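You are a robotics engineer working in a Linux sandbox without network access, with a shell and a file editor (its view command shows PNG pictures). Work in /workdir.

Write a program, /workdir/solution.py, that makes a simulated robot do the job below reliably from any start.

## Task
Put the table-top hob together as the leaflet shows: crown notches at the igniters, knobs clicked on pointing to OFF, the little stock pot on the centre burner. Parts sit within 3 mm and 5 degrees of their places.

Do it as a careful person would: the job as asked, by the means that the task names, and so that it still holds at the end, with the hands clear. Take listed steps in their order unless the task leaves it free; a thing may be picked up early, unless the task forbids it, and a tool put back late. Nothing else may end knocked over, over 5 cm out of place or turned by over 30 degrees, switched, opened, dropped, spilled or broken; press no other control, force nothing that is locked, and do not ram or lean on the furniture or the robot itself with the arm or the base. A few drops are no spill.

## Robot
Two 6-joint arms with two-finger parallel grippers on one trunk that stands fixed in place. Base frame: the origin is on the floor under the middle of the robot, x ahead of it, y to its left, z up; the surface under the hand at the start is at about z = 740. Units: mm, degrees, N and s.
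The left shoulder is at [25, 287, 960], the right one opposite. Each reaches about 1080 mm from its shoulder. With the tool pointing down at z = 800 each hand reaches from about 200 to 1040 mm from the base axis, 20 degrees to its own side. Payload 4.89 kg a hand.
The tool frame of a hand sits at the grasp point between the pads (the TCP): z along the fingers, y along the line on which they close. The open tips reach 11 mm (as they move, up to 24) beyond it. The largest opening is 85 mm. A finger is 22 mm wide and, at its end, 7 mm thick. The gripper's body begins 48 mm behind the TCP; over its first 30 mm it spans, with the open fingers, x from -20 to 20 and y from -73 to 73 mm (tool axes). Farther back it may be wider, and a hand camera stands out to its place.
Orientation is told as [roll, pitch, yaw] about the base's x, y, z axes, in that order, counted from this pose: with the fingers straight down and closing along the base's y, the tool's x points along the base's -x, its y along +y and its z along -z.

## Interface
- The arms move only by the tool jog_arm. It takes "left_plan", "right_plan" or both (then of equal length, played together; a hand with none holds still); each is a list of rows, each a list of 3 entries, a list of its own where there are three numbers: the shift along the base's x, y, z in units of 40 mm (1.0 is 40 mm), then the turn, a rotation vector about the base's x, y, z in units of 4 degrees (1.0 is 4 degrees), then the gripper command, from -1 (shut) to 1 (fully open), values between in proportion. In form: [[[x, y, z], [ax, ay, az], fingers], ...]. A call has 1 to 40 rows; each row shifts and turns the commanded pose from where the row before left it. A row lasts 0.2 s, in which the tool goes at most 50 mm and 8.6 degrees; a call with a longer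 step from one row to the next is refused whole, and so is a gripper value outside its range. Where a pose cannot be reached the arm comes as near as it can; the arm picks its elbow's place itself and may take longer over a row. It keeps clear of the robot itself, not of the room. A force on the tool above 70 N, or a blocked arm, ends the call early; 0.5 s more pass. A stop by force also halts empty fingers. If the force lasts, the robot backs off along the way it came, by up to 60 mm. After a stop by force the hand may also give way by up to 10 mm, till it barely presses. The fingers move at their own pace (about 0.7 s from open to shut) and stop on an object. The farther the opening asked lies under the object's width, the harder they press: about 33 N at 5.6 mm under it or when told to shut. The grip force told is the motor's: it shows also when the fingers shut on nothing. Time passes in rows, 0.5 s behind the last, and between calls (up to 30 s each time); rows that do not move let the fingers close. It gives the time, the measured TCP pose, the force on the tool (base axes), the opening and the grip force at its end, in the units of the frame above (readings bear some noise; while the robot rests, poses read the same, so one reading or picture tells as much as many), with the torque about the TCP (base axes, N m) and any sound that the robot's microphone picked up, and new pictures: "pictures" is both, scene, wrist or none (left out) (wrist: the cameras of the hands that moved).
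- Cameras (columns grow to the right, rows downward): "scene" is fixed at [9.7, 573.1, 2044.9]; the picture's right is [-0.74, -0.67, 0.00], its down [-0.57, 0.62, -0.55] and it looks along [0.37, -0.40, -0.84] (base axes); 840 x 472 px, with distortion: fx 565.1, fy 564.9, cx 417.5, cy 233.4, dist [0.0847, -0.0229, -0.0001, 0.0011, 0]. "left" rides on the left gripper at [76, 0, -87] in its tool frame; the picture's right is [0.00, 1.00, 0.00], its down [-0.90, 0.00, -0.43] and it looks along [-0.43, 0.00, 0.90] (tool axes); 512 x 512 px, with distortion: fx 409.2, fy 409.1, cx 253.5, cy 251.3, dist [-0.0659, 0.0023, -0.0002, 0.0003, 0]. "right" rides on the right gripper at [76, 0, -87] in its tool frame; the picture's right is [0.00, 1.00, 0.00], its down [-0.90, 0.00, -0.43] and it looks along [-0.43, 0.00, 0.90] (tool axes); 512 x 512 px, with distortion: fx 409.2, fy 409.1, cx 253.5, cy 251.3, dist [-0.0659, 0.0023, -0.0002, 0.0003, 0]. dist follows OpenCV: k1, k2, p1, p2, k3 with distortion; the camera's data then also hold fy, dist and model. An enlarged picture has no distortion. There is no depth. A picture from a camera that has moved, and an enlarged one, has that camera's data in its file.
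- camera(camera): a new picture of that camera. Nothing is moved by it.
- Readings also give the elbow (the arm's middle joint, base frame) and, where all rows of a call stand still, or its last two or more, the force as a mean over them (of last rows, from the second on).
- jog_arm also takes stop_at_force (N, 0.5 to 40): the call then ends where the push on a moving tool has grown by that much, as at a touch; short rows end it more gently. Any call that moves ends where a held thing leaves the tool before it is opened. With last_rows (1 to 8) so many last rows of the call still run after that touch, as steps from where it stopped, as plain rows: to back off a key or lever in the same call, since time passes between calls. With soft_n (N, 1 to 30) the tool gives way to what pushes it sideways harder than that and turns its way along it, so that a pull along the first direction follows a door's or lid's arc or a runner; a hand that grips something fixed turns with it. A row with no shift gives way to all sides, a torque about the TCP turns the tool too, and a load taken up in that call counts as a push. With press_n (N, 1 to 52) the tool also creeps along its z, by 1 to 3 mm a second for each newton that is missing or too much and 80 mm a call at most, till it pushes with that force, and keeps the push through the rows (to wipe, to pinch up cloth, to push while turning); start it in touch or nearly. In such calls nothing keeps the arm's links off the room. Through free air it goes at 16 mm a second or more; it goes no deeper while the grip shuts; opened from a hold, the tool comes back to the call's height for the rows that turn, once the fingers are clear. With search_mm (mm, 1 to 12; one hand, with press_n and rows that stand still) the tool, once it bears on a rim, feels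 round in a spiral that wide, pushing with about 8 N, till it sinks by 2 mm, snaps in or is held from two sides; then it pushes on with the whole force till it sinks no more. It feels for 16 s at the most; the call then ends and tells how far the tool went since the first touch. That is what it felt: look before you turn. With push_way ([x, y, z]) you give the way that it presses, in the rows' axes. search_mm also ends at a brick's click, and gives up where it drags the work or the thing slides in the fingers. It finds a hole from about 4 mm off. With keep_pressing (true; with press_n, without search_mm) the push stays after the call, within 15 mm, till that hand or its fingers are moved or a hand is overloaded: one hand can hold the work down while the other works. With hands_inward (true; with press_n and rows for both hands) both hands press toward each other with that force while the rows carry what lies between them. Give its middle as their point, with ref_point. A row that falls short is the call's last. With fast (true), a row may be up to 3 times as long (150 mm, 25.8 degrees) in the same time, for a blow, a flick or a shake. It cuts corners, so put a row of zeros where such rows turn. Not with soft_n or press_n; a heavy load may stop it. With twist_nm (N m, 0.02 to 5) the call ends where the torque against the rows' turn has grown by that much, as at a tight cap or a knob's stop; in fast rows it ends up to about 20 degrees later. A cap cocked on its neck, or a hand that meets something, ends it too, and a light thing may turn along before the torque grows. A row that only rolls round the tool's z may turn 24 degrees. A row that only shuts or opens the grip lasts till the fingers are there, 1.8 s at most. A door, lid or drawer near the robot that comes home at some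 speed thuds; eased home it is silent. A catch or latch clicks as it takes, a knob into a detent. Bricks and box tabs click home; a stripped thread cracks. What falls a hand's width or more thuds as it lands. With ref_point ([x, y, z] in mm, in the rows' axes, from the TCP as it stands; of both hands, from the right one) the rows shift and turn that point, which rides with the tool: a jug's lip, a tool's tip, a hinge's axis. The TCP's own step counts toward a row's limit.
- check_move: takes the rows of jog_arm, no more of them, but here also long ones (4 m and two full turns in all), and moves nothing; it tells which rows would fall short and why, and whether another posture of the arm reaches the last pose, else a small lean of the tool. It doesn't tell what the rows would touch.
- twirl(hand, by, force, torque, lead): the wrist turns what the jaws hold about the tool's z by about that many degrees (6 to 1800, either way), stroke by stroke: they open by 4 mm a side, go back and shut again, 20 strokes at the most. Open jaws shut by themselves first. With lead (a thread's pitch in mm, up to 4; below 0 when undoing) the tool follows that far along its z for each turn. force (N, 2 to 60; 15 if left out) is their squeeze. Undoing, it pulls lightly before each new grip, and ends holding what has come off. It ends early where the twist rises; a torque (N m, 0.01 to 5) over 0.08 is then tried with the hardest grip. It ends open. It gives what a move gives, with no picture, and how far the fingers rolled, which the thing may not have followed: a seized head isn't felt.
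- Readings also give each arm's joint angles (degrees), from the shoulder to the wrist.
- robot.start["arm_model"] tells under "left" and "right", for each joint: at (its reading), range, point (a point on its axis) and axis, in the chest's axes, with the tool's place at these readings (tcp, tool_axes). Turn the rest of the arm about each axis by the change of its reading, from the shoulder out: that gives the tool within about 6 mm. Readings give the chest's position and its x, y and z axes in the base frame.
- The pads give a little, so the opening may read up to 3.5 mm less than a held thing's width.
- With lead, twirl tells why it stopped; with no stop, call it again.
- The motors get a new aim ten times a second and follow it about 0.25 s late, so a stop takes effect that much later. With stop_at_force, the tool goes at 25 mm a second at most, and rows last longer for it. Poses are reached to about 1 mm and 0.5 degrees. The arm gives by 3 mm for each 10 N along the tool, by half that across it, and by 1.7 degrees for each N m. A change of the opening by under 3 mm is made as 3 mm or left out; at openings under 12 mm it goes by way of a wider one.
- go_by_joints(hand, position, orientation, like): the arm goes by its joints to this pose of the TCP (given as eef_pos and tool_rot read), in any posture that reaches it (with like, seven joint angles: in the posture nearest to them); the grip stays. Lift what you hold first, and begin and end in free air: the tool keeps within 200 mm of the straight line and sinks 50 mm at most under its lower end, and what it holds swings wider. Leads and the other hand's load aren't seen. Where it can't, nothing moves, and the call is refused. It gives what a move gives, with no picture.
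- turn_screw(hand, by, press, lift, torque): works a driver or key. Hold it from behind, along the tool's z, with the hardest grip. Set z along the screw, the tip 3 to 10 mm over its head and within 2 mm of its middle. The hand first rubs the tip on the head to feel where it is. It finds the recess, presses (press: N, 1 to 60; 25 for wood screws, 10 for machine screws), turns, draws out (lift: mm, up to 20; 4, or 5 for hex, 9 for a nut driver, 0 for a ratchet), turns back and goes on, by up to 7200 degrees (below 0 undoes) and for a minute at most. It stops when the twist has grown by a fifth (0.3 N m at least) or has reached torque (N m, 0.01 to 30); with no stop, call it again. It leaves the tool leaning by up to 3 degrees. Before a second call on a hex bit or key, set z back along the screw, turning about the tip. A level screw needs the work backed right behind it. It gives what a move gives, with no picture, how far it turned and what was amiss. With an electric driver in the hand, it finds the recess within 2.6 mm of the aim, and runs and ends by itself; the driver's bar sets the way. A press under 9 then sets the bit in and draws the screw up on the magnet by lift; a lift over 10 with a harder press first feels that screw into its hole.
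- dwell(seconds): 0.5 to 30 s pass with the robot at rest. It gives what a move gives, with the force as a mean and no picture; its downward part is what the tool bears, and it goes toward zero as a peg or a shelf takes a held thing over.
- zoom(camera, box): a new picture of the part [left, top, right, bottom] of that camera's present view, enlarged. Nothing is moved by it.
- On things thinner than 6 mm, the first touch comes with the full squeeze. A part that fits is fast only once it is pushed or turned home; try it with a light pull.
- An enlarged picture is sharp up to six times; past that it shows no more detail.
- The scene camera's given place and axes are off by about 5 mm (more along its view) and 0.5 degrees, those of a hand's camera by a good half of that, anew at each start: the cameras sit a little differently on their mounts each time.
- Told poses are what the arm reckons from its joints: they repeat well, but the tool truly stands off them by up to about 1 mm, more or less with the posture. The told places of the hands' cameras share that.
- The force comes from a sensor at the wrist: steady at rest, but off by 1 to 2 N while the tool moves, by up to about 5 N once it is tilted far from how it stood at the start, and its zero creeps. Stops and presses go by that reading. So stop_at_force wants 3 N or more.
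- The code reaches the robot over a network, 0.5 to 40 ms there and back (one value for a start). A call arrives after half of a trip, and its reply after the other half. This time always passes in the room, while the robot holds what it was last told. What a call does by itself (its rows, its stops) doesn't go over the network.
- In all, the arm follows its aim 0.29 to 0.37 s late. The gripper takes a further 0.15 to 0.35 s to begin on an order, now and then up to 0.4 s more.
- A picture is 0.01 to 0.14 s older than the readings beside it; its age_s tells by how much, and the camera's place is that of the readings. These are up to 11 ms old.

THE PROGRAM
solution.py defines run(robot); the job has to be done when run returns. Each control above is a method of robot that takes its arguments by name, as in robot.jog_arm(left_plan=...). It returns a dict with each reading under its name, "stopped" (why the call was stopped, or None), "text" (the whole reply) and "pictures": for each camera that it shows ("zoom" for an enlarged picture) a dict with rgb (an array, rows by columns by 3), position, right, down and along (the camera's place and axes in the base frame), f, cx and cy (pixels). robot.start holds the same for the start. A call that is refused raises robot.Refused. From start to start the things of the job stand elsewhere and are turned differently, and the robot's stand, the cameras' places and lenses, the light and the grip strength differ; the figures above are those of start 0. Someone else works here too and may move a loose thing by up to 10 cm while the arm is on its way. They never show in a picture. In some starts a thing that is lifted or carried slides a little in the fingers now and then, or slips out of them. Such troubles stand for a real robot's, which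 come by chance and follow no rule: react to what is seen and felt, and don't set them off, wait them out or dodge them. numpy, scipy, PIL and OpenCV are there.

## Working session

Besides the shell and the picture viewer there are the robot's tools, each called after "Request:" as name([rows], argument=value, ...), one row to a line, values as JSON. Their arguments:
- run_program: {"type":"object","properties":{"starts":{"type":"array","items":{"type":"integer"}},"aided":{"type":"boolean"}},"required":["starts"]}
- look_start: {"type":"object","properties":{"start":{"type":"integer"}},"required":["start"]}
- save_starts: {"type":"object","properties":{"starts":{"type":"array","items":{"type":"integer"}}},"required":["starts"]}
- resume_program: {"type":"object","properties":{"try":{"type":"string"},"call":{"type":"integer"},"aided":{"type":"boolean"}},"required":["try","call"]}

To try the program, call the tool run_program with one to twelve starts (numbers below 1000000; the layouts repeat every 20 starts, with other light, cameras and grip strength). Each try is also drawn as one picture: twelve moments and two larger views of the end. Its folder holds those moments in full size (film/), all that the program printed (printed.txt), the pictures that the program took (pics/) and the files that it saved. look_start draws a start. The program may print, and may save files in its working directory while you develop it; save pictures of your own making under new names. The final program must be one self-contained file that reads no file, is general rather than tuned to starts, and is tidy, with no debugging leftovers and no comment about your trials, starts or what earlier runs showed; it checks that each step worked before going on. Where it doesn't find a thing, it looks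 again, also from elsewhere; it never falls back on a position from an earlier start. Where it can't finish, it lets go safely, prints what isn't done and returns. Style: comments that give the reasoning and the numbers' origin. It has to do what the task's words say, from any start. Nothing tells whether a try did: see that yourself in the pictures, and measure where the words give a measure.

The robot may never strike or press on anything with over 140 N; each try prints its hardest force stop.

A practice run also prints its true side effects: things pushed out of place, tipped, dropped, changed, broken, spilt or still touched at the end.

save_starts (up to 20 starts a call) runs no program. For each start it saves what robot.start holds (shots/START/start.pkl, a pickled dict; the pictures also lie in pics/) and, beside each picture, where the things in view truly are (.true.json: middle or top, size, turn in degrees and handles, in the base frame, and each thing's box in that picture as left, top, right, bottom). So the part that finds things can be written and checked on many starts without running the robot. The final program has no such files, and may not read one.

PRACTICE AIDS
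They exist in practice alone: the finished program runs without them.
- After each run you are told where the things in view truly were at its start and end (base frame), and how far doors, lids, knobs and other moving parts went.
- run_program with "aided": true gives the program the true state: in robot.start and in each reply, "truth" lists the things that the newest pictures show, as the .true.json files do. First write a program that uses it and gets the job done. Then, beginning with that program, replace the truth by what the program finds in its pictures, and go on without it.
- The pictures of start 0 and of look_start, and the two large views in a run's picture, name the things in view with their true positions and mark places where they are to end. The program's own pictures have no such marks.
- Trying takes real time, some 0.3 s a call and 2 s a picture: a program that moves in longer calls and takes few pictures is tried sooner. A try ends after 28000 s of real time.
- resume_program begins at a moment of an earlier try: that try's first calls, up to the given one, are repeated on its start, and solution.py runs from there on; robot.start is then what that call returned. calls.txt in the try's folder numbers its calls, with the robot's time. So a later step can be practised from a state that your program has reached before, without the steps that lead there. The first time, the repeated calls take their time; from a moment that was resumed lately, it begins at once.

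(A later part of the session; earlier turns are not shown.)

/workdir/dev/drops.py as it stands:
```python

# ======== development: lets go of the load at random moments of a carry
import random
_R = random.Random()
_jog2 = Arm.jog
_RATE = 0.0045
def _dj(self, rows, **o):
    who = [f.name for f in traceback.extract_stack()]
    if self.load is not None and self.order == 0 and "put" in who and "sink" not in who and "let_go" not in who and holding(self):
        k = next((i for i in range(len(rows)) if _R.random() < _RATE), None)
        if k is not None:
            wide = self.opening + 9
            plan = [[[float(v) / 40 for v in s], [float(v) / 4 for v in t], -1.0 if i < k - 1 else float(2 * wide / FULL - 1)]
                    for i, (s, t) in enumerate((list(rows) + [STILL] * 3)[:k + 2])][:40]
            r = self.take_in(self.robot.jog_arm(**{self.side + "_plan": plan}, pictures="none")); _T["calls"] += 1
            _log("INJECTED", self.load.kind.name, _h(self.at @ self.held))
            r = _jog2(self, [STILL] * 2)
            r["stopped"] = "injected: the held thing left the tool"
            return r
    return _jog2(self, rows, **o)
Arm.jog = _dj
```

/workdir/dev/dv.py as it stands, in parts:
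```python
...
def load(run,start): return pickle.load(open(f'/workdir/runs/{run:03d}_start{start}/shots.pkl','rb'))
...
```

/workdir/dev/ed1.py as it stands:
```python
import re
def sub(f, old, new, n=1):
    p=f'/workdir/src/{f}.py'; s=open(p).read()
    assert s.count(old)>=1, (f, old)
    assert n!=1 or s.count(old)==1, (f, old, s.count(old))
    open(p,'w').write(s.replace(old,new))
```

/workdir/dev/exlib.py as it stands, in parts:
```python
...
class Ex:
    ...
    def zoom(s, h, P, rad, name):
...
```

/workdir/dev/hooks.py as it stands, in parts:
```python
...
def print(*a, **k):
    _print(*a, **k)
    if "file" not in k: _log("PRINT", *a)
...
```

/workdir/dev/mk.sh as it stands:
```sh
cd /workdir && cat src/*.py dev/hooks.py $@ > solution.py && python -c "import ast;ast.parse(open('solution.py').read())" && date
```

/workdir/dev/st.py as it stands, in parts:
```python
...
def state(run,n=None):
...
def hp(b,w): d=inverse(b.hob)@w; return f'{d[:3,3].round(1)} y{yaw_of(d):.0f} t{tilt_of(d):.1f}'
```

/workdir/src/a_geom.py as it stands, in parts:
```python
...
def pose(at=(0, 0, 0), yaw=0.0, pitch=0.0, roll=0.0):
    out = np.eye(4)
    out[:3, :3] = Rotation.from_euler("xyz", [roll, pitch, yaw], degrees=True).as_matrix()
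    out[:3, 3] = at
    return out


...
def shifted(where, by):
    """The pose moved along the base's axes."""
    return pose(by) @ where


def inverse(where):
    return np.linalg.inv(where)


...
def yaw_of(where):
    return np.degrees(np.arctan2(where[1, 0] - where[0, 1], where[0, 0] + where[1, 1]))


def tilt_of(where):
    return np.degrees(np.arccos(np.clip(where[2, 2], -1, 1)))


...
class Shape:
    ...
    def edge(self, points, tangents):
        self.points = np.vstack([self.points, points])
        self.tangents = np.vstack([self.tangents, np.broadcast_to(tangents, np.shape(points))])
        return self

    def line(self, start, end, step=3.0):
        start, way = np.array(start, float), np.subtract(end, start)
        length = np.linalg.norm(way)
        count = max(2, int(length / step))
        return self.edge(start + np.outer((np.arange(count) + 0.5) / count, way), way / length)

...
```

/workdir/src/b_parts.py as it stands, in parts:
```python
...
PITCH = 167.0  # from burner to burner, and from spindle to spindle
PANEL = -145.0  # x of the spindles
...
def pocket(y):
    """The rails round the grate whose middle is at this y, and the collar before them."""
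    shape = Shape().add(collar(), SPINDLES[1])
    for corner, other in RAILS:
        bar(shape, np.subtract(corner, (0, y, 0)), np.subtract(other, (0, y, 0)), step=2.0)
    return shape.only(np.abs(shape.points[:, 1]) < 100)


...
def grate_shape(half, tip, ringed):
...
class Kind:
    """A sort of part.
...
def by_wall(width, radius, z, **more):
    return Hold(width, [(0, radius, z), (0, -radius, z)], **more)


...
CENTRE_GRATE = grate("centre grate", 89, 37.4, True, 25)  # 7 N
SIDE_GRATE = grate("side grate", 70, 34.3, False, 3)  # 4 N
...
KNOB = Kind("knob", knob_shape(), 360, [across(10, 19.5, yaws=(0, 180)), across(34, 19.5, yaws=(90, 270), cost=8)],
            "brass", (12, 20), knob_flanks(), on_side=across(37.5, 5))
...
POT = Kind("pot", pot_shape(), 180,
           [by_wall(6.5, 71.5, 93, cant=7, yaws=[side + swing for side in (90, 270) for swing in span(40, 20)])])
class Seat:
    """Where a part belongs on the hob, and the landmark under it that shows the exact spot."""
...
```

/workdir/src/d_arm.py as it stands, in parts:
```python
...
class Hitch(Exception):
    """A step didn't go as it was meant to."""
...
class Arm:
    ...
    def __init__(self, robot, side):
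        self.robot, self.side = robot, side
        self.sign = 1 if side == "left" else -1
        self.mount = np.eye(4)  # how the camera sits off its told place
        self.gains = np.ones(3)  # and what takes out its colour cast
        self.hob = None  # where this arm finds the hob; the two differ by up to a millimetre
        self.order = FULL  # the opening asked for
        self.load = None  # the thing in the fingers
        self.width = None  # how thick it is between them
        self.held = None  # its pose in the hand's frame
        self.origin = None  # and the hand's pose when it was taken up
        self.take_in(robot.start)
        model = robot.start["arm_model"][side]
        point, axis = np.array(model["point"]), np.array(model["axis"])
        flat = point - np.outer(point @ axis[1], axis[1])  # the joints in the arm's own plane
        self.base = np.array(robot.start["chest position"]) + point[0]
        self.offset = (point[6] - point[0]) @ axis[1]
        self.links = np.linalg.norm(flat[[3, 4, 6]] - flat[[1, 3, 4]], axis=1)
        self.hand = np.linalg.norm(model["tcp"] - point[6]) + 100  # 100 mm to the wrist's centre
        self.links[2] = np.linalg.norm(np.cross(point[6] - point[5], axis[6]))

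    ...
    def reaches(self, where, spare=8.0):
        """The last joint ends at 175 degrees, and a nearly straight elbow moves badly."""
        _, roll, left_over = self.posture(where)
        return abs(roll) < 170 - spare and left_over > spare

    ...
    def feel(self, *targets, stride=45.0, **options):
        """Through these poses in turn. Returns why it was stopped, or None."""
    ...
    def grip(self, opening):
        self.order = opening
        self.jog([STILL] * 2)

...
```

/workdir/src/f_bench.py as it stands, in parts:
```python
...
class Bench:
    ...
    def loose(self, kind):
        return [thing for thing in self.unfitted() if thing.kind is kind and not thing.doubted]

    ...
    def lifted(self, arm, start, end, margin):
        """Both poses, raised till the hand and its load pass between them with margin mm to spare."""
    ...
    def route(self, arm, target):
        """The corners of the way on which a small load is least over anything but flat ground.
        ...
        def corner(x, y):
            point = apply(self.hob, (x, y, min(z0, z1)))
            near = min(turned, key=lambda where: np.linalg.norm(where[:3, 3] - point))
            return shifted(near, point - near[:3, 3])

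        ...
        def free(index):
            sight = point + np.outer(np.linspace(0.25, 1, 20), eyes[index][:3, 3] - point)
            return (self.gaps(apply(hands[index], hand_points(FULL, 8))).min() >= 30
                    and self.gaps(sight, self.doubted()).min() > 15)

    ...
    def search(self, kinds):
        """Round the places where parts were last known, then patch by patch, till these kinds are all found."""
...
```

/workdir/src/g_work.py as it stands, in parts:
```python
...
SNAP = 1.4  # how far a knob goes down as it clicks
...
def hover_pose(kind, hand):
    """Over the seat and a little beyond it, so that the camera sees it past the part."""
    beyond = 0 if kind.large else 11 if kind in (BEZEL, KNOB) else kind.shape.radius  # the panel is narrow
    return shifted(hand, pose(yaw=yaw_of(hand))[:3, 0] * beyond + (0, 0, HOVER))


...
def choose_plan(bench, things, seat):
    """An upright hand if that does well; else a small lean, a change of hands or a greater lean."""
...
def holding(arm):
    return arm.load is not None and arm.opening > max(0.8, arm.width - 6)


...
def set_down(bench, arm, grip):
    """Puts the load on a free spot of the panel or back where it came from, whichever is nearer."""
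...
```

View /workdir/runs/029_start86/film.png

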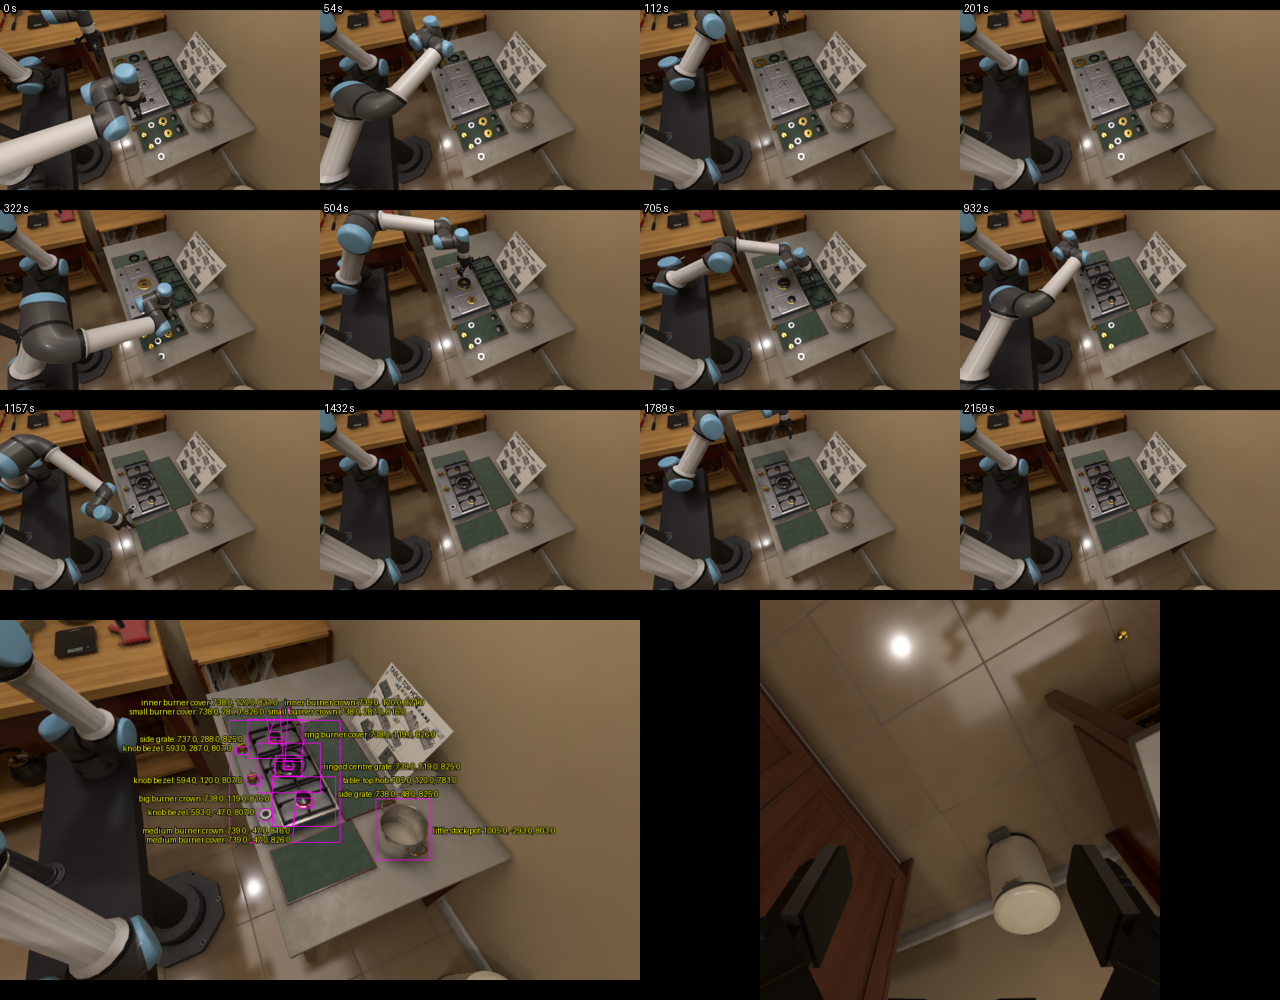

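```bash
cd /workdir && cat > /tmp/edge.py <<'E'
import json,numpy as np,cv2,glob
print(sorted(glob.glob('shots/*'))[:30])
for s in (0,6,12):
    j=json.load(open(glob.glob(f'shots/{s}/pics/*scene.json')[0]))
    t=json.load(open(glob.glob(f'shots/{s}/pics/*scene.true.json')[0]))
    if s==0: print(j); print(str(t)[:400])
    T=t if isinstance(t,list) else t.get('things',t)
    hob=[x for x in T if 'hob' in x['name'] and 'knob' not in x['name']][0]; m=np.array(hob['middle'])+(32.5,0,0)
    im=cv2.imread(glob.glob(f'shots/{s}/pics/*scene.png')[0])
    R=np.array([j['right'],j['down'],j['along']]); p=np.array(j['position'])
    xs=np.arange(-400,800,2); ys=np.arange(900,-900,-2)
    X,Y=np.meshgrid(xs,ys,indexing='ij'); P=np.stack([X+m[0],Y+m[1],0*X+740],-1).reshape(-1,3)
    K=np.array([[j.get('f',j.get('fx')),0,j['cx']],[0,j.get('fy',j.get('f')),j['cy']],[0,0,1]])
    uv,_=cv2.projectPoints((P-p)@R.T,np.zeros(3),np.zeros(3),K,np.array(j['dist']))
    uv=uv.reshape(X.shape+(2,)).astype(np.float32)
    o=cv2.remap(im,uv,None,cv2.INTER_LINEAR)[::-1].copy()
    for x in range(-300,800,100):
        r=len(xs)-1-(x+400)//2; cv2.line(o,(0,r),(30,r),(0,255,255)); cv2.putText(o,str(x),(32,r+4),0,0.4,(0,255,255))
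    for y in range(-800,900,200):
        c=(900-y)//2; cv2.line(o,(c,600),(c,570),(0,255,255)); cv2.putText(o,str(y),(c-12,566),0,0.4,(0,255,255))
    cv2.imwrite(f'/tmp/top{s}.png',o)
cv2.imwrite('/tmp/tops.png',np.vstack([cv2.imread(f'/tmp/top{s}.png') for s in (0,6)]))
E
python3 /tmp/edge.py
cat > /tmp/dr.py <<'E'
import re,glob,numpy as np
for d in sorted(glob.glob('runs/0[12]*_*')):
    try: L=open(d+'/log.txt').read().split('\n')
    except: continue
    for i,l in enumerate(L):
        if 'INJECTED' in l or ('left the tool' in l and ' jog ' in l):
            plan=[x for x in L[:i] if 'PLAN' in x or 'TIP' in x]
            if not plan: continue
            name=re.search(r'(PLAN|TIP) (\w+( \w+)?)',plan[-1]).group(2)
            m=re.search(r'(?:\} |[a-z] )\[([-\d. ]+)\] y(\S+) t(\S+)',l); at=np.array(m.group(1).split(),float)
            f=next((x for x in L[i:] if 'FOUND' in x),None)
            m2=f and re.search(r'FOUND (.*) \[([-\d. ]+)\] y(\S+) t(\S+)',f)
            if 'grate' in name or 'pot' in name: continue
            if m2:
                b=np.array(m2.group(2).split(),float)
                print(d[5:], 'I' if 'INJ' in l else 'N', name, at.round(), 't',m.group(3),'->', (b-at)[:2].round(), 'z',b[2].round(), 'd',np.hypot(*(b-at)[:2]).round(), 't',m2.group(4))
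            else: print(d[5:], 'I' if 'INJ' in l else 'N', name, at.round(), 't',m.group(3),'-> LOST')
E
python3 /tmp/dr.py | grep -E "knob|LOST"; python3 /tmp/dr.py | grep -v knob | awk '{for(i=1;i<=NF;i++) if($i=="d") printf "%s ", $(i+1)}'
```

```text
['shots/0', 'shots/1', 'shots/10', 'shots/11', 'shots/12', 'shots/13', 'shots/14', 'shots/15', 'shots/16', 'shots/17', 'shots/18', 'shots/19', 'shots/2', 'shots/3', 'shots/4', 'shots/5', 'shots/6', 'shots/7', 'shots/8', 'shots/9']
{'position': [9.7, 573.1, 2044.9], 'right': [-0.7386, -0.6741, 0.0], 'down': [-0.5651, 0.6192, -0.5452], 'along': [0.3675, -0.4027, -0.8383], 'f': 565.1, 'cx': 417.5, 'cy': 233.4, 'fy': 564.9, 'dist': [0.0847, -0.0229, -0.0001, 0.0011, 0], 'model': 'radial', 'age_s': 0.029}
{'time_s': 0.0, 'things': [{'name': 'table-top hob', 'centre': [555.0, 20.0, 781.0], 'size': [500.0, 290.0, 82.0], 'yaw': -90.0, 'tilt': 0, 'foot_top_z': [740.0, 822.0], 'box': [300, 162, 514, 357]}, {'name': 'small burner crown', 'centre': [668.0, -424.0, 758.0], 'size': [56.0, 56.0, 19.0], 'yaw': 157.0, 'tilt': 0, 'foot_top_z': [749.0, 768.0], 'box': [471, 133, 491, 149]}, {'name': 'small burner
021_start16 N right knob [-105. -456.   11.] t 0.2 -> [ 11. -32.] z -56.0 d 34.0 t 21.0
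021_start9 N middle knob [-155.  -41.   81.] t 0.3 -> [-0.  1.] z 0.0 d 1.0 t 0.1
022_start40 I left knob [-157.   -4.   35.] t 0.3 -> [ -6. -28.] z 4.0 d 29.0 t 14.3
022_start48 I right knob [-137. -262.   39.] t 16.5 -> [233. 245.] z 9.0 d 338.0 t 31.3
026_start48 N knob right [217. -40.  94.] t 40.1 -> [-67. -44.] z -54.0 d 80.0 t 0.1
027_start60 I left knob [-156.  166.   37.] t 0.2 -> [4. 0.] z 17.0 d 4.0 t 30.3
027_start66 I left knob [-138. -380.  -32.] t 0.1 -> [-0.  0.] z -55.0 d 0.0 t 0.1
027_start67 I left knob [-137. -314.  -46.] t 0.1 -> [ 1. -0.] z -54.0 d 1.0 t 0.1
027_start70 I middle knob [-156.   -0.   36.] t 0.1 -> [31.  1.] z 9.0 d 31.0 t 23.3
027_start73 I middle knob [-137. -289.  -12.] t 0.5 -> [-2. -8.] z -55.0 d 8.0 t 0.1
027_start73 I middle knob [-137. -242.   36.] t 0.7 -> [203. 162.] z 19.0 d 259.0 t 120.0
029_start81 N left knob [-138.  130.   95.] t 0.5 -> [ -3. -48.] z -1.0 d 48.0 t 0.3
029_start86 N right knob [-171. -289.   80.] t 19.5 -> LOST
17.0 46.0 38.0 0.0 63.0 1.0 21.0 1.0 76.0 1.0 1.0 47.0 11.0 28.0 1.0 1.0 34.0 1.0 7.0 25.0 64.0 1.0 24.0 1.0 26.0 24.0 15.0 12.0 49.0 33.0 0.0 0.0 65.0 22.0 68.0 29.0 1.0 3.0 55.0 3.0 39.0 40.0 43.0 19.0 1.0 41.0 2.0 3.0 48.0 75.0 27.0 30.0 53.0 11.0 57.0 1.0 48.0 56.0 16.0 1.0 110.0 15.0 1.0 29.0 30.0 17.0 7.0 1.0 2.0 1.0 12.0 28.0 0.0 2.0 51.0 75.0 72.0 0.0 2.0 14.0 53.0 1.0 1.0 15.0 42.0 40.0 65.0 35.0 3.0 Traceback (most recent call last):
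  File "/tmp/edge.py", line 8, in <module>
    hob=[x for x in T if 'hob' in x['name'] and 'knob' not in x['name']][0]; m=np.array(hob['middle'])+(32.5,0,0)
                                                                                        ~~~^^^^^^^^^^
KeyError: 'middle'
```

```bash
cd /workdir && sed -i "s/hob\['middle'\]/hob['centre']/; s/^print(sorted.*//; s/    if s==0: print.*//" /tmp/edge.py && python3 /tmp/edge.py
```

```text
(no output)
```

View /tmp/tops.png

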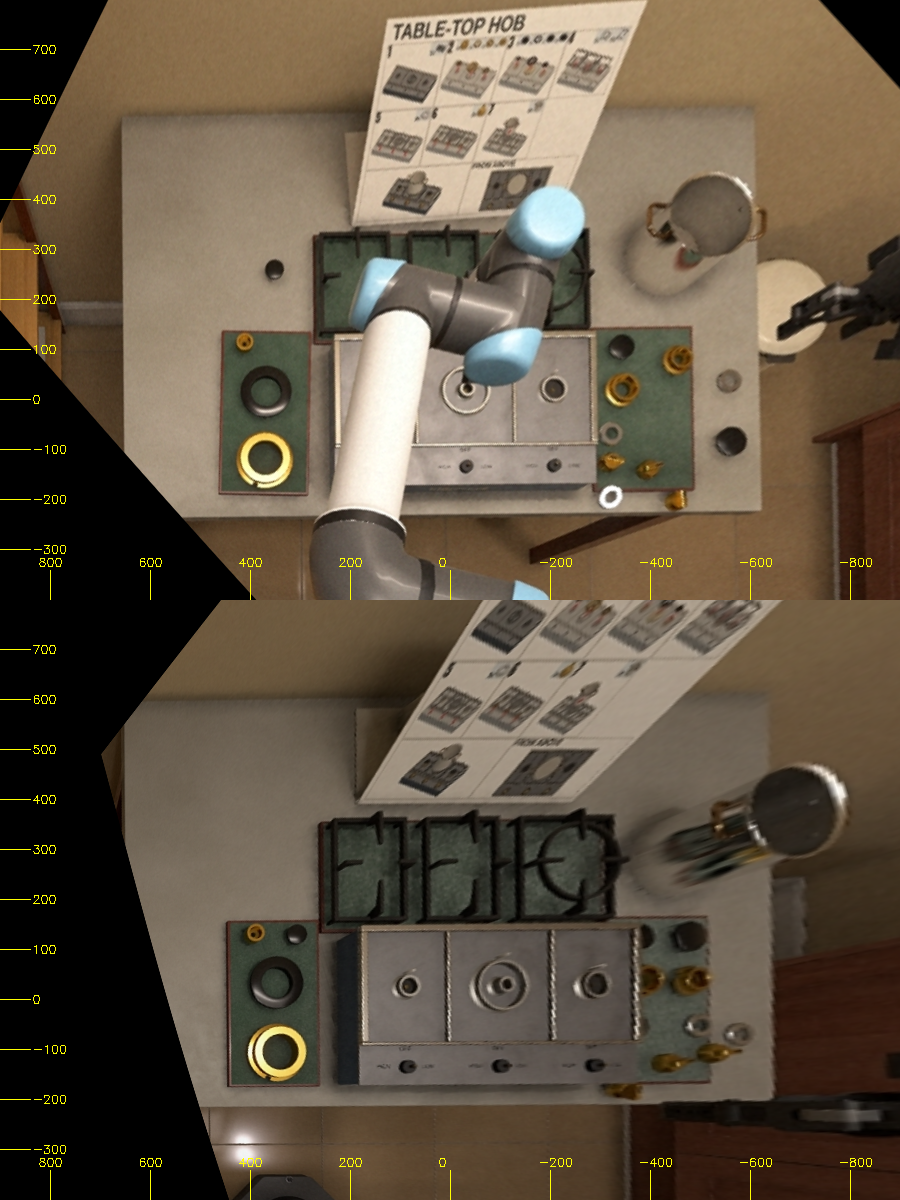

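```bash
cd /workdir && grep -h "left the tool" runs/02*/log.txt | grep " jog " | sed -E 's/.* w ([0-9.]+).*/\1/' | sort -n | tr '\n' ' '; echo; echo KNOB GRIPS; grep -h -E "PLAN .* knob ->" runs/02[2-9]*/log.txt | sed -E 's/.*grip \[.*\] (y[-0-9.]+) .*/\1/' | sort | uniq -c; echo; n=$(grep -n "PLAN middle grate" runs/029_start91/log.txt | head -1 | cut -d: -f1); sed -n "$n,+42p" runs/029_start91/log.txt | grep -v -E "cand|refine" | sed -E 's/\["stopped.*/STOP/' | cut -c1-200
```

```text
0.0 0.0 0.0 0.0 0.0 0.0 0.0 0.0 0.0 0.0 0.0 0.0 0.0 0.0 0.0 0.0 0.0 0.0 0.0 3.9 8.4 10.5 12.7 14.0 16.8 18.5 19.1 19.6 20.4 22.9 28.3 29.3 33.6 35.6 35.7 50.5 53.3 
KNOB GRIPS
      1 y-90.0
     28 y0.0
     76 y180.0
      1 y90.0

[368 669s] PLAN middle grate -> middle grate left [ 237.12 -174.89  -52.65] y0.0 t0.1 grip [-3.32 66.29 43.54] y-1.2 t17.1 turn 0 merit 17.4 cpu 1.2
[370 676s]   fit take [370] [ 237.68 -174.31  -52.38] y0.1 t0.2 d [0.55 0.57 0.27] [ 0.  -0.1  0.1] s0.82
[371 679s]   jog left 12 {'stop_at_force': 6} [ 231.96 -104.38    4.06] y-1.3 t17.3 F [-0.5, 0.7, 0.6] w 67.2 g 0.0 []
[372 681s]   jog left 7 {'stop_at_force': 6} [ 233.89 -107.89   -8.74] y-0.9 t16.9 F [-0.7, 0.6, 0.5] w 67.2 g 0.0 []
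[373 683s]   jog left 2 {} [ 233.79 -108.29   -8.04] y-1.0 t16.4 F [-0.1, 0.8, 2.2] w 56.0 g 35.2 []
[375 685s]   fit <genexpr> [375] [ 237.22 -173.55  -22.8 ] y-0.0 t1.1 d [-0.26  0.52  0.2 ] [-0.5 -0.1 -0.2] s0.84
[375 685s]   fit <genexpr> [375] [ 238.17 -173.48  -23.71] y-0.0 t1.0 d [-0.83 -0.17  2.22] [-2.1 -0.3 -0.5] s0.81
[375 685s]   held [ -4.19 -53.78 -57.81] y1.0 t15.9 moved [-0.23  0.45  0.35] [-0.5 -0.  -0.1]
[377 694s]   jog left 5 {'stop_at_force': 10} [-2.9  65.54 85.46] y-0.5 t16.4 F [-0.2, 0.5, -6.9] w 56.0 g 34.1 []
[378 694s]   fit <genexpr> [378] [ 1.36  0.3  41.04] y0.4 t0.6 d [-0.29 -0.    0.03] [-0.2  0.2 -0.2] s0.80
[378 694s]   fit <genexpr> [378] [ 2.37  0.55 39.96] y0.4 t0.7 d [-0.64 -0.81  0.91] [-1.7 -0.  -0.4] s0.77
[378 694s]   held [ -4.47 -53.8  -57.74] y0.8 t15.9 moved [-0.28 -0.02  0.08] [-0.2  0.2 -0.1]
[379 694s]   fit sight_seat [379] [0.87 0.14 0.49] y0.1 t0.2 d [-0.09 -0.32 -0.22] [0. 0. 0.] s0.77
[381 698s]   jog left 6 {'stop_at_force': 10} [-2.88 65.33 73.66] y-0.5 t16.1 F [-0.6, 0.3, -6.1] w 56.0 g 34.3 []
[382 700s]   jog left 5 {'stop_at_force': 6} [-3.06 65.02 63.86] y-1.0 t15.7 F [-0.1, 0.6, -6.3] w 56.0 g 34.6 []
[383 701s]   jog left 5 {'stop_at_force': 6} [-2.94 65.32 57.26] y-0.5 t16.2 F [-0.8, 0.2, -6.6] w 56.0 g 34.7 []
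[383 701s]   goal [-2.89 65.21 45.22] y-0.7 t16.0 now off [-0.02  0.1  12.05] [ 0.1 -0.3  0.3]
[384 704s]   jog left 11 {'stop_at_force': 4} [-2.73 65.81 48.26] y-0.5 t16.1 F [-0.6, 1.0, -6.0] w 55.2 g 31.7 STOP
[385 705s]   jog left 8 {'stop_at_force': 10, 'soft_n': 2} [-2.53 65.81 47.96] y-0.5 t16.2 F [-0.2, 0.3, -4.1] w 54.9 g 31.3 STOP
[386 705s]   fit <genexpr> [386] [ 1.65 -1.09  4.87] y0.4 t2.8 d [ 0.23 -1.6   1.23] [-2.4 -0.1  0. ] s0.79
[386 705s]   fit <genexpr> [386] [ 2.65 -1.07  3.92] y0.4 t2.6 d [ 0.27 -0.12 -0.12] [-0.2 -0.3  0.4] s0.76
[386 705s]   held [ -4.04 -55.61 -56.93] y1.1 t14.0 moved [ 0.43 -1.81  0.8 ] [-2.3 -0.2  0.4]
[388 710s]   jog left 11 {'stop_at_force': 4} [-0.23 65.42 51.47] y-0.6 t16.3 F [-1.2, 0.7, -5.4] w 54.9 g 31.0 STOP
[390 714s]   jog left 11 {'stop_at_force': 4} [-4.83 64.91 48.56] y-1.0 t15.8 F [-0.8, 0.3, -5.2] w 54.9 g 30.5 STOP
[392 719s]   jog left 11 {'stop_at_force': 4} [-2.83 66.92 48.66] y-0.8 t15.9 F [-0.6, -0.3, -5.9] w 54.9 g 30.0 STOP
[394 723s]   jog left 11 {'stop_at_force': 4} [-2.93 63.22 48.67] y-0.6 t15.7 F [-1.1, -0.2, -4.5] w 54.3 g 29.2 STOP
[394 723s]   SUNK middle grate off [-0.02 -2.    3.45] [0.1 0.3 0.1]
[395 726s]   jog left 9 {'stop_at_force': 30} [-3.08 63.73 76.86] y-0.6 t15.7 F [-0.9, 0.3, -6.6] w 54.3 g 29.9 []
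[397 736s]   jog left 19 {'stop_at_force': 10} [ 234.73 -108.47   21.06] y-1.0 t16.4 F [-0.5, 0.6, -6.4] w 54.3 g 29.8 []
[398 739s]   jog left 13 {'stop_at_force': 4} [ 233.08 -108.59   -4.34] y-1.0 t16.3 F [-0.3, -0.2, -4.2] w 54.3 g 29.8 STOP
[399 740s]   jog left 2 {} [ 233.08 -108.59   -4.24] y-1.0 t16.3 F [-0.7, 0.3, 0.5] w 60.8 g 0.0 []
[401 745s] PRINT middle grate: it doesn't sink into its seat
[401 745s] SURVEY [ 236. -175.  -25.] (150.0, 420, 0) ['centre grate']
[411 764s]   FOUND centre grate [ 237.74 -174.92  -53.04] y0.8 t0.1 s0.84
```

```bash
cd /workdir && n=$(grep -n "PLAN pot" runs/029_start92/log.txt | head -1 | cut -d: -f1); sed -n "$n,+36p" runs/029_start92/log.txt | grep -v -E "cand|refine" | sed -E 's/\["stopped.*/STOP/' | cut -c1-200; echo; for s in 85 80 99; do grep -B6 "right width" runs/029_start$s/log.txt | cut -c1-200; echo; done
```

```text
[590 1174s] PLAN pot -> pot right [ 279.21 -426.76  -63.79] y173.4 t0.2 grip [ 69.97 -25.47 117.07] y-110.0 t7.0 turn -180 merit 18.9 cpu 0.6
[592 1180s]   fit take [592] [ 279.44 -427.04  -63.59] y173.6 t0.2 d [-0.26  0.25  0.2 ] [0.1 0.1 0.2] s0.75
[593 1183s]   jog right 13 {'stop_at_force': 6} [ 210.26 -392.93   66.85] y63.4 t7.0 F [0.0, 0.7, 0.5] w 17.1 g 0.0 []
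[594 1185s]   jog right 7 {'stop_at_force': 6} [ 212.58 -393.8    53.05] y63.4 t7.5 F [-0.5, 0.4, 0.7] w 17.1 g 0.1 []
[595 1186s]   jog right 2 {} [ 212.48 -393.5    53.25] y63.5 t6.9 F [0.3, 0.5, 0.8] w 7.8 g 33.9 []
[597 1188s]   fit <genexpr> [597] [ 279.04 -427.23  -33.52] y173.5 t0.7 d [0.5  0.04 0.09] [ 0.   0.1 -0. ] s0.74
[597 1188s]   fit <genexpr> [597] [ 279.07 -427.23  -33.57] y173.5 t0.7 d [ 0.58 -0.01  1.03] [ 0.   0.1 -0. ] s0.74
[597 1188s]   held [   0.54  -59.99 -124.79] y109.9 t6.5 moved [-0.21  0.45  0.14] [-0.1  0.  -0.2]
[599 1198s]   fit <genexpr> [599] [ 2.67 -1.47 73.41] y-179.9 t1.0 d [-1.33  1.1  -0.64] [0.5 0.4 0. ] s0.19
[599 1198s]   fit <genexpr> [599] [-3.96 -0.07 65.57] y-179.7 t3.5 d [-0.75  1.5   1.33] [ 0.6  0.5 -0. ] s0.57
[599 1198s]   held [  -0.92  -53.92 -132.6 ] y106.2 t10.0 moved [-1.45  6.07 -7.81] [ 3.4 -1.1 -3.7]
[601 1202s]   jog right 5 {'stop_at_force': 6} [-71.06  26.3  185.07] y73.8 t9.9 F [-0.5, 0.5, -6.5] w 6.8 g 33.7 []
[602 1203s]   jog right 5 {'stop_at_force': 6} [-70.65  26.82 178.27] y73.8 t9.9 F [-0.1, 0.0, -6.5] w 6.8 g 34.0 []
[602 1203s]   goal [-71.09  26.68 166.35] y73.8 t10.0 now off [ 0.47  0.16 11.92] [-0.   0.2  0. ]
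[603 1205s]   jog right 11 {'stop_at_force': 7} [-71.93  27.64 170.67] y73.8 t10.4 F [-0.3, 0.5, -3.8] w 6.8 g 33.9 STOP
[604 1208s]   jog right 9 {'stop_at_force': 10, 'soft_n': 2} [-72.53  27.24 169.47] y73.7 t11.0 F [-0.8, 0.5, -4.3] w 6.8 g 34.1 STOP
[605 1208s]   fit <genexpr> [605] [ 1.01  1.6  50.01] y-179.4 t1.3 d [ 0.06 -0.36  0.52] [-0.3  0.   0.5] s0.55
[605 1208s]   fit <genexpr> [605] [ 0.57  0.01 48.2 ] y-179.9 t1.1 d [ 0.26  0.28 -1.3 ] [ 0.1 -0.1  0. ] s0.58
[605 1208s]   held [  -0.61  -53.85 -132.04] y106.0 t10.2 moved [0.31 0.07 0.56] [ 0.1 -0.3 -0.2]
[605 1208s]   SUNK pot off [-1.43  0.56  3.12] [ 0.3 -1.2  0.1]
[606 1211s]   jog right 9 {'stop_at_force': 30} [-72.28  27.08 197.37] y73.8 t10.9 F [-0.5, -0.3, -6.5] w 6.8 g 33.8 []
[608 1222s]   jog right 20 {'stop_at_force': 10} [ 213.03 -393.56   80.75] y63.5 t6.9 F [-0.3, 0.2, -6.2] w 6.8 g 34.0 []
[609 1224s]   jog right 13 {'stop_at_force': 4} [ 212.05 -394.03   67.65] y63.5 t7.0 F [-0.4, 0.8, -5.4] w 6.8 g 33.3 STOP
[610 1226s]   jog right 2 {} [ 212.95 -393.14   68.45] y63.5 t7.0 F [-2.3, 1.9, 0.8] w 12.7 g 1.0 []
[612 1230s] PRINT pot: it doesn't sink into its seat
[612 1230s] SURVEY [ 275. -430.    6.] (150.0, 420, 0) ['pot']
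[621 1242s]   FOUND pot [ 276.9  -427.45  -63.16] y167.5 t0.2 s0.72
[621 1242s] PLAN pot -> pot right [ 276.9  -427.45  -63.16] y167.5 t0.2 grip [ 57.04  47.86 117.07] y130.0 t7.0 turn 180 merit 18.2 cpu 0.5

[450 856s] PLAN middle bezel -> middle bezel right [ -63.99 -380.13  -53.14] y0.1 t0.2 grip [ 0.   0.  22.9] y0.0 t0.0 turn 15 merit 16.5 cpu 4.9
[453 871s]   fit take [453] [ -64.14 -380.    -52.97] y0.1 t0.0 d [-0.15  0.13  0.18] [0.  0.2 0. ] s0.66
[454 874s]   jog right 13 {'stop_at_force': 6} [ -63.83 -380.76  -15.15] y-0.0 t0.2 F [-0.6, 0.1, 1.5] w 56.4 g 0.1 []
[455 876s]   jog right 7 {'stop_at_force': 6} [ -63.68 -380.17  -30.05] y-0.0 t0.2 F [-0.3, 0.1, 0.8] w 56.4 g 0.1 []
[456 878s]   jog right 2 {} [ -63.89 -379.67  -29.45] y-0.0 t0.2 F [-0.5, 0.3, 2.7] w 0.0 g 26.4 []
[457 880s]   jog right 2 {} [ -63.89 -379.67  -29.15] y-0.0 t0.2 F [-0.2, 0.1, 2.4] w 5.6 g 0.0 []
[459 885s] PRINT middle bezel: the grip isn't of the right width

[521 1042s] PLAN middle knob -> middle knob left [-122.64 -304.55  -54.54] y76.6 t0.2 grip [ 0.   0.  43.8] y180.0 t0.0 turn 0 merit 18.9 cpu 0.4
[523 1046s]   fit take [523] [-121.86 -305.19  -53.79] y76.8 t0.1 d [-0.44 -0.91  0.75] [0.  0.2 0.2] s0.75
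[524 1050s]   jog left 13 {'stop_at_force': 6} [-121.76 -305.53    3.6 ] y-103.1 t0.2 F [1.5, 0.2, 0.2] w 21.2 g 0.0 []
[525 1052s]   jog left 7 {'stop_at_force': 6} [-121.54 -304.9    -9.6 ] y-103.1 t0.2 F [1.2, 1.0, 0.7] w 21.2 g 0.1 []
[526 1053s]   jog left 2 {} [-121.54 -304.9    -9.6 ] y-103.1 t0.4 F [0.9, 0.5, 0.3] w 0.0 g 20.2 []
[527 1055s]   jog left 2 {} [-121.54 -304.9    -9.6 ] y-103.1 t0.4 F [1.0, 0.4, 0.4] w 6.0 g 0.0 []
[529 1059s] PRINT middle knob: the grip isn't of the right width

[329 581s]   jog right 20 {'stop_at_force': 10} [ 130.02 -520.83   20.19] y30.3 t0.3 F [-0.4, -0.7, -0.1] w 59.1 g 0.1 []
[330 581s]   fit take [330] [ 129.95 -520.51  -63.5 ] y0.1 t0.2 d [ 0.49  0.28 -0.05] [ 0. -0.  0.] s0.84
[331 584s]   jog right 13 {'stop_at_force': 6} [ 130.36 -520.78  -25.31] y30.3 t0.3 F [-0.4, 0.0, -0.2] w 59.1 g 0.1 []
[332 586s]   jog right 7 {'stop_at_force': 6} [ 130.21 -520.56  -40.31] y30.3 t0.3 F [-0.8, -0.2, 0.2] w 59.1 g 0.0 []
[333 588s]   jog right 2 {} [ 130.11 -520.06  -38.81] y30.0 t0.2 F [-1.4, 0.6, 3.3] w 0.0 g 30.7 []
[334 589s]   jog right 2 {} [ 130.51 -521.16  -38.41] y30.0 t0.4 F [0.4, -2.0, 4.2] w 5.9 g 0.1 []
[336 593s] PRINT small cover: the grip isn't of the right width
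```

```bash
cd /workdir && python3 - <<'E'
import re,glob,collections,numpy as np
R=collections.defaultdict(list)
for d in sorted(glob.glob('runs/02[1-9]_*')):
    try: L=open(d+'/log.txt').read().split('\n')
    except: continue
    for i,l in enumerate(L):
        m=re.search(r'PLAN (\w+) knob -> \w+ knob (\w+) .* grip \[(.*)\] y(\S+) t(\S+) turn',l)
        if m:
            for l2 in L[i+1:]:
                if 'RESULT' in l2:
                    k=re.search(r'\[([-\d. ]+)\] y(\S+) t(\S+) s(\S+) (.*)',l2.split('RESULT')[1]); R[m.group(4)].append((float(k.group(2)),k.group(5))); break
                if 'PRINT' in l2: R[m.group(4)].append((np.nan,l2.split(': ',1)[1][:25])); break
for k,v in R.items():
    y=np.array([a for a,_ in v]); print(k,len(v),np.nanstd(y).round(2),np.nanmax(abs(y)),collections.Counter(b for _,b in v))
E
python3 - <<'E'
import sys; sys.path.insert(0,'/workdir/dev')
from ed1 import sub
sub('b_parts', '''    for frame, yaws in ((98.7, (90, 270)), (half - 0.2, (0, 180))):
        slope = 13.5 / (frame - tip + 3)
        inner = tip + 0.3 - 13.8 * slope  # the pad reaches 13.8 mm under the tip's top corner
        holds.append(by_wall(np.hypot(frame - inner, 13.5), (frame + inner) / 2, 23.3, yaws=yaws,
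                             cant=np.degrees(np.arctan(slope))))
    return Kind(name, grate_shape(half, tip, ringed), 180, holds)
''', '''    for frame, yaws in ((98.7, (90, 270)), (half - 0.2, (0, 180))):
        slope = 13.5 / (frame - tip + 3)
        inner = tip + 0.3 - 13.8 * slope  # the pad reaches 13.8 mm under the tip's top corner
        if slope < 0.27:  # past 15 degrees the corners slide on the pads
            holds.append(by_wall(np.hypot(frame - inner, 13.5), (frame + inner) / 2, 23.3, yaws=yaws,
                                 cant=np.degrees(np.arctan(slope))))
    return Kind(name, grate_shape(half, tip, ringed), 180, holds)
''')
sub('b_parts', '''    sides = (("middle", 0), ("left", PITCH), ("right", -PITCH))  # the middle grate needs room at its sides
    return (crowns + covers
            + [Seat(side + " grate", SIDE_GRATE if y else CENTRE_GRATE, pose((0, y, 0)), (pocket(y), 0))
               for side, y in sides]
''', '''    # The middle grate goes first for the room at its sides; knobs start at the end far from their tray.
    left, middle, right = sides = (("left", PITCH), ("middle", 0), ("right", -PITCH))
    return (crowns + covers
            + [Seat(side + " grate", SIDE_GRATE if y else CENTRE_GRATE, pose((0, y, 0)), (pocket(y), 0))
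               for side, y in (middle, left, right)]
''')
sub('f_bench', '''        If it slips there, it lands upright and free. It goes up onto the hob only at the hob's side,
        and then along the panel, or before, over or behind the burners.
''', '''        If it slips there while it is upright, it lands free and doesn't roll. It goes up onto the hob
        only at the hob's side, and then along the panel, or before, over or behind the burners.
''')
sub('f_bench', '''            return shifted(near, point - near[:3, 3])
''', '''            return pose(point, yaw_of(near))
''')
sub('f_bench', '''        ways = [[start, corner(x, side), corner(x, y1), end] for x in (PANEL + 8, -95, x1, 80)]
        ways = [way for way in ways if all(arm.reaches(where @ inverse(arm.held), 4) for where in way[1:3])]
        return [where @ inverse(arm.held) for where in min(ways + [[start, end]], key=risk)]
''', '''        front = PANEL + 8  # and no nearer to the table's edge
        ways = [[start, corner(x, side), corner(x, y1), end] for x in (front, -95, max(x1, front), 80)]
        way = min([way for way in ways if all(map(in_reach, way[1:3]))] + [[start, end]], key=risk)
        upright = pose(start[:3, 3], yaw_of(start))
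        if tilt_of(start) > 5 and in_reach(upright):
            way.insert(1, upright)
        return [where @ inverse(arm.held) for where in way]
''')
sub('f_bench', '''        def risk(way):
''', '''        def in_reach(where):
            return arm.reaches(where @ inverse(arm.held), 4)

        def risk(way):
''')
sub('g_work', '''                # The camera should see a crown's notch.
                merit -= 2 * np.cos(np.radians(yaw)) * (kind.period == 360) + abs(lean) / 4 + hold.cost
''', '''                merit += facing * np.cos(np.radians(yaw)) - abs(lean) / 4 - hold.cost
''')
sub('g_work', '''    kind = seat.kind
    for arm, hold in itertools.product(bench.arms, kind.holds):
''', '''    kind = seat.kind
    # The camera should see a crown's notch, and a knob should hover on the side away from the table's edge.
    facing = 2 if kind is KNOB else -2 * (kind.period == 360)
    for arm, hold in itertools.product(bench.arms, kind.holds):
''')
sub('g_work', '''    return arm.load is not None and arm.opening > max(0.8, arm.width - 6)


def look_at_load(arm):
    """Finds how the part sits in the fingers now: it may have sagged or slid."""
    if not holding(arm):
        raise Hitch("it slipped out")
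''', '''    return arm.load is not None and arm.opening > 0.8


def check_grip(arm):
    if not holding(arm) or arm.opening < arm.width - 6:
        raise Hitch("it has slipped")


def look_at_load(arm):
    """Finds how the part sits in the fingers now: it may have sagged or slid."""
    check_grip(arm)
''')
sub('g_work', '''    goal = (hand @ arm.held)[2, 3] + SNAP * clicks

    def proud():
        if not holding(arm):
            raise Hitch("it slipped out")
        return (arm.at @ arm.held)[2, 3] - goal

    arm.feel(shifted(hand, (0, 0, -3)), stride=2, stop_at_force=7 if kind is POT else 4)  # it weighs 7 N
''', '''    goal = hand @ arm.held
    play = 5 if kind is POT else 0  # the pot has nothing to sink into, and its rim lands first if it leans

    def proud():
        check_grip(arm)
        return (arm.at @ arm.held - goal)[2, 3] - SNAP * clicks - play

    arm.feel(shifted(hand, (0, 0, -3)), stride=2, stop_at_force=7 if kind is POT else 4)  # it weighs 7 N
''')
sub('g_work', '''            arm.feel(shifted(hand, (*aside, 12)), stride=3)
            arm.feel(shifted(hand, (*aside, -3)), stride=2, stop_at_force=4)
''', '''            arm.feel(shifted(goal, (*aside, 12)) @ inverse(arm.held), stride=3)
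            arm.feel(shifted(goal, (*aside, -3)) @ inverse(arm.held), stride=2, stop_at_force=4)
            look_at_load(arm)  # the rail may have turned it in the fingers
''')
sub('g_work', '''    with contextlib.suppress(Hitch):
        if holding(arm):
            set_down(bench, arm, plan.grip)
''', '''    with contextlib.suppress(Hitch):
        if arm.load:
            arm.grip(0)  # empty fingers take a moment to shut
        if holding(arm):
            set_down(bench, arm, plan.grip)
''')
E
sh dev/mk.sh; cat dev/st.py
```

```text
180.0 101 0.42 1.1 Counter({'None': 84, 'injected: the held thing ': 7, "it isn't where it was": 3, "the grip isn't of the rig": 2, 'the fingers met something': 2, 'stopped in row 9 (right h': 1, 'stopped in row 40 (right ': 1, 'stopped in row 10 (left h': 1})
0.0 37 0.48 1.3 Counter({'None': 31, "it isn't where it was": 2, 'the fingers met something': 2, 'stopped in row 5 (right h': 1, 'stopped in row 36 (right ': 1})
90.0 1 0.0 1.3 Counter({'None': 1})
-90.0 1 0.0 0.5 Counter({'None': 1})
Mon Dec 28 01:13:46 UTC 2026
exec(open('/workdir/dev/dv.py').read())
import base64,time
def state(run,n=None):
    d=glob.glob(f'/workdir/runs/{run}')[0]
    if n is None: n=max(int(os.path.basename(f)[:-4]) for f in glob.glob(d+'/state/*.pkl'))
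    S=pickle.load(open(f'{d}/state/{n}.pkl','rb'))
    class R: start=dict(pickle.load(open('/workdir/shots/0/start.pkl','rb')),**S['start'])
    b=Bench(R); b.hob=S['hob']
    b.mishaps=[(b.arms[m[0]=='right'],m[1]) for m in S['mishaps'] if isinstance(m,tuple)]
    for a,(m,h,o) in zip(b.arms,S['arms']): a.mount,a.hob,a.order=m,h,o
    K={s.kind.name:s.kind for s in b.seats}
    for n,at,s,d in S['things']: b.things.append(Thing(K[n],at,s,b.hob)); b.things[-1].doubted=d
    for t in [b.things[i] for i in S["seats"] if i is not None]:
        min((s for s in b.seats if s.kind is t.kind), key=lambda s: apart(b.hob @ s.at, t.at)).thing = t
    b.trays=[Shape().slab(c,TABLE+TRAY+1) for c in S['trays']]
    return b
def hp(b,w): d=inverse(b.hob)@w; return f'{d[:3,3].round(1)} y{yaw_of(d):.0f} t{tilt_of(d):.1f}'
```

```bash
cd /workdir && cat > /tmp/r1.py <<'E'
exec(open('/workdir/dev/st.py').read())
for run,n in (('029_start86',555),('029_start86',508),('029_start80',521)):
    b=state(run,n)
    seat=next(s for s in b.seats if not s.thing)
    p=choose_plan(b,b.loose(seat.kind),seat); arm=p.arm
    print(seat.name,arm.side,hp(b,p.thing.at),'grip',yaw_of(p.grip),p.merit)
    arm.at=shifted(p.thing.at@p.grip,(0,0,30)); arm.load=p.thing; arm.held=inverse(p.grip); arm.opening=arm.width=p.width; arm.order=0
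    hover=hover_pose(seat.kind,arm.hob@seat.at@pose(yaw=p.turn)@p.grip)
    c=b.route(arm,hover)
    for leg in zip(c,c[1:]):
        print('  ',[hp(b,w@arm.held) for w in b.lifted(arm,*leg,12)])
E
python3 /tmp/r1.py
```

```text
right knob right [-183.6 -298.9  -57.3] y23 t21.5 grip 0.0 21.373711500858562
   ['[-183.7 -299.   -27.3] y23 t21.5', '[-183.7 -299.   -27.3] y23 t0.2']
   ['[-183.7 -299.   -27.3] y23 t0.2', '[-137.  -299.   -27.3] y21 t0.2']
   ['[-137.1 -299.2   32.3] y21 t0.2', '[-137.1 -167.2   32.7] y4 t0.2']
   ['[-137.1 -167.2   32.7] y4 t0.2', '[-134.  -167.1   37. ] y-0 t0.0']
left knob right [-183.6 -298.9  -57.3] y23 t21.5 grip 0.0 21.138615623092235
   ['[-183.7 -299.   -27.3] y23 t21.5', '[-183.7 -299.   -27.3] y23 t0.2']
   ['[-183.7 -299.   -27.3] y23 t0.2', '[-137.  -299.   -27.3] y23 t0.2']
   ['[-137.1 -299.2   31.4] y23 t0.2', '[-137.1  166.8   32.7] y0 t0.2']
   ['[-137.1  166.8   32.7] y0 t0.2', '[-134.   166.9   37. ] y-0 t0.0']
left knob right [-198.7 -441.8  -63.7] y4 t0.2 grip 0.0 21.123286428771582
   ['[-198.8 -441.9  -10. ] y4 t0.2', '[-137.  -308.    -9.7] y3 t0.2']
   ['[-137.1 -308.1   31.4] y3 t0.2', '[-137.1  166.8   32.3] y0 t0.2']
   ['[-137.1  166.8   32.3] y0 t0.2', '[-134.   166.9   37. ] y0 t0.0']
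```

```bash
cd /workdir && python3 - <<'E'
import sys; sys.path.insert(0,'/workdir/dev')
from ed1 import sub
sub('a_geom', '''import collections
''', '''"""Puts the table-top hob together: crowns, covers, grates, bezels, knobs and last the pot.

The hob and the parts are modelled by their sharp edges, and found by fitting those edges to enlarged
hand-camera pictures. Each part is gripped, looked at in the fingers, lined up with what lies under its
seat, lowered by feel and measured where it sits. If a step fails, the part is put down, looked for
again, stood upright if it has fallen over, and tried anew.

Lengths are in mm, angles in degrees and forces in N.
"""
import collections
''')
sub('d_arm', '''        try:
            return self.take_in(self.robot.jog_arm(**{self.side + "_plan": plan}, pictures="none", **options))
        except self.robot.Refused as refusal:
            raise Hitch(f"the move was refused ({refusal})") from None
''', '''        return self.take_in(self.call("jog_arm", **{self.side + "_plan": plan}, pictures="none", **options))
''')
sub('d_arm', '''    def take_in(self, reply):
''', '''    def call(self, control, **arguments):
        try:
            return getattr(self.robot, control)(**arguments)
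        except self.robot.Refused as refusal:
            raise Hitch(f"{control} was refused ({refusal})") from None

    def take_in(self, reply):
''')
sub('d_arm', '''self.robot.zoom(camera=self.side, box=box)''', '''self.call("zoom", camera=self.side, box=box)''')
sub('d_arm', '''        self.reply = reply
''', '')
E
grep -n "\.reply" src/*.py dev/hooks.py dev/resume.py dev/drops.py; rm -rf bak/src030; cp -r src bak/src030; sh dev/mk.sh
```

```text
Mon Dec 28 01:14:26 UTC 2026
```

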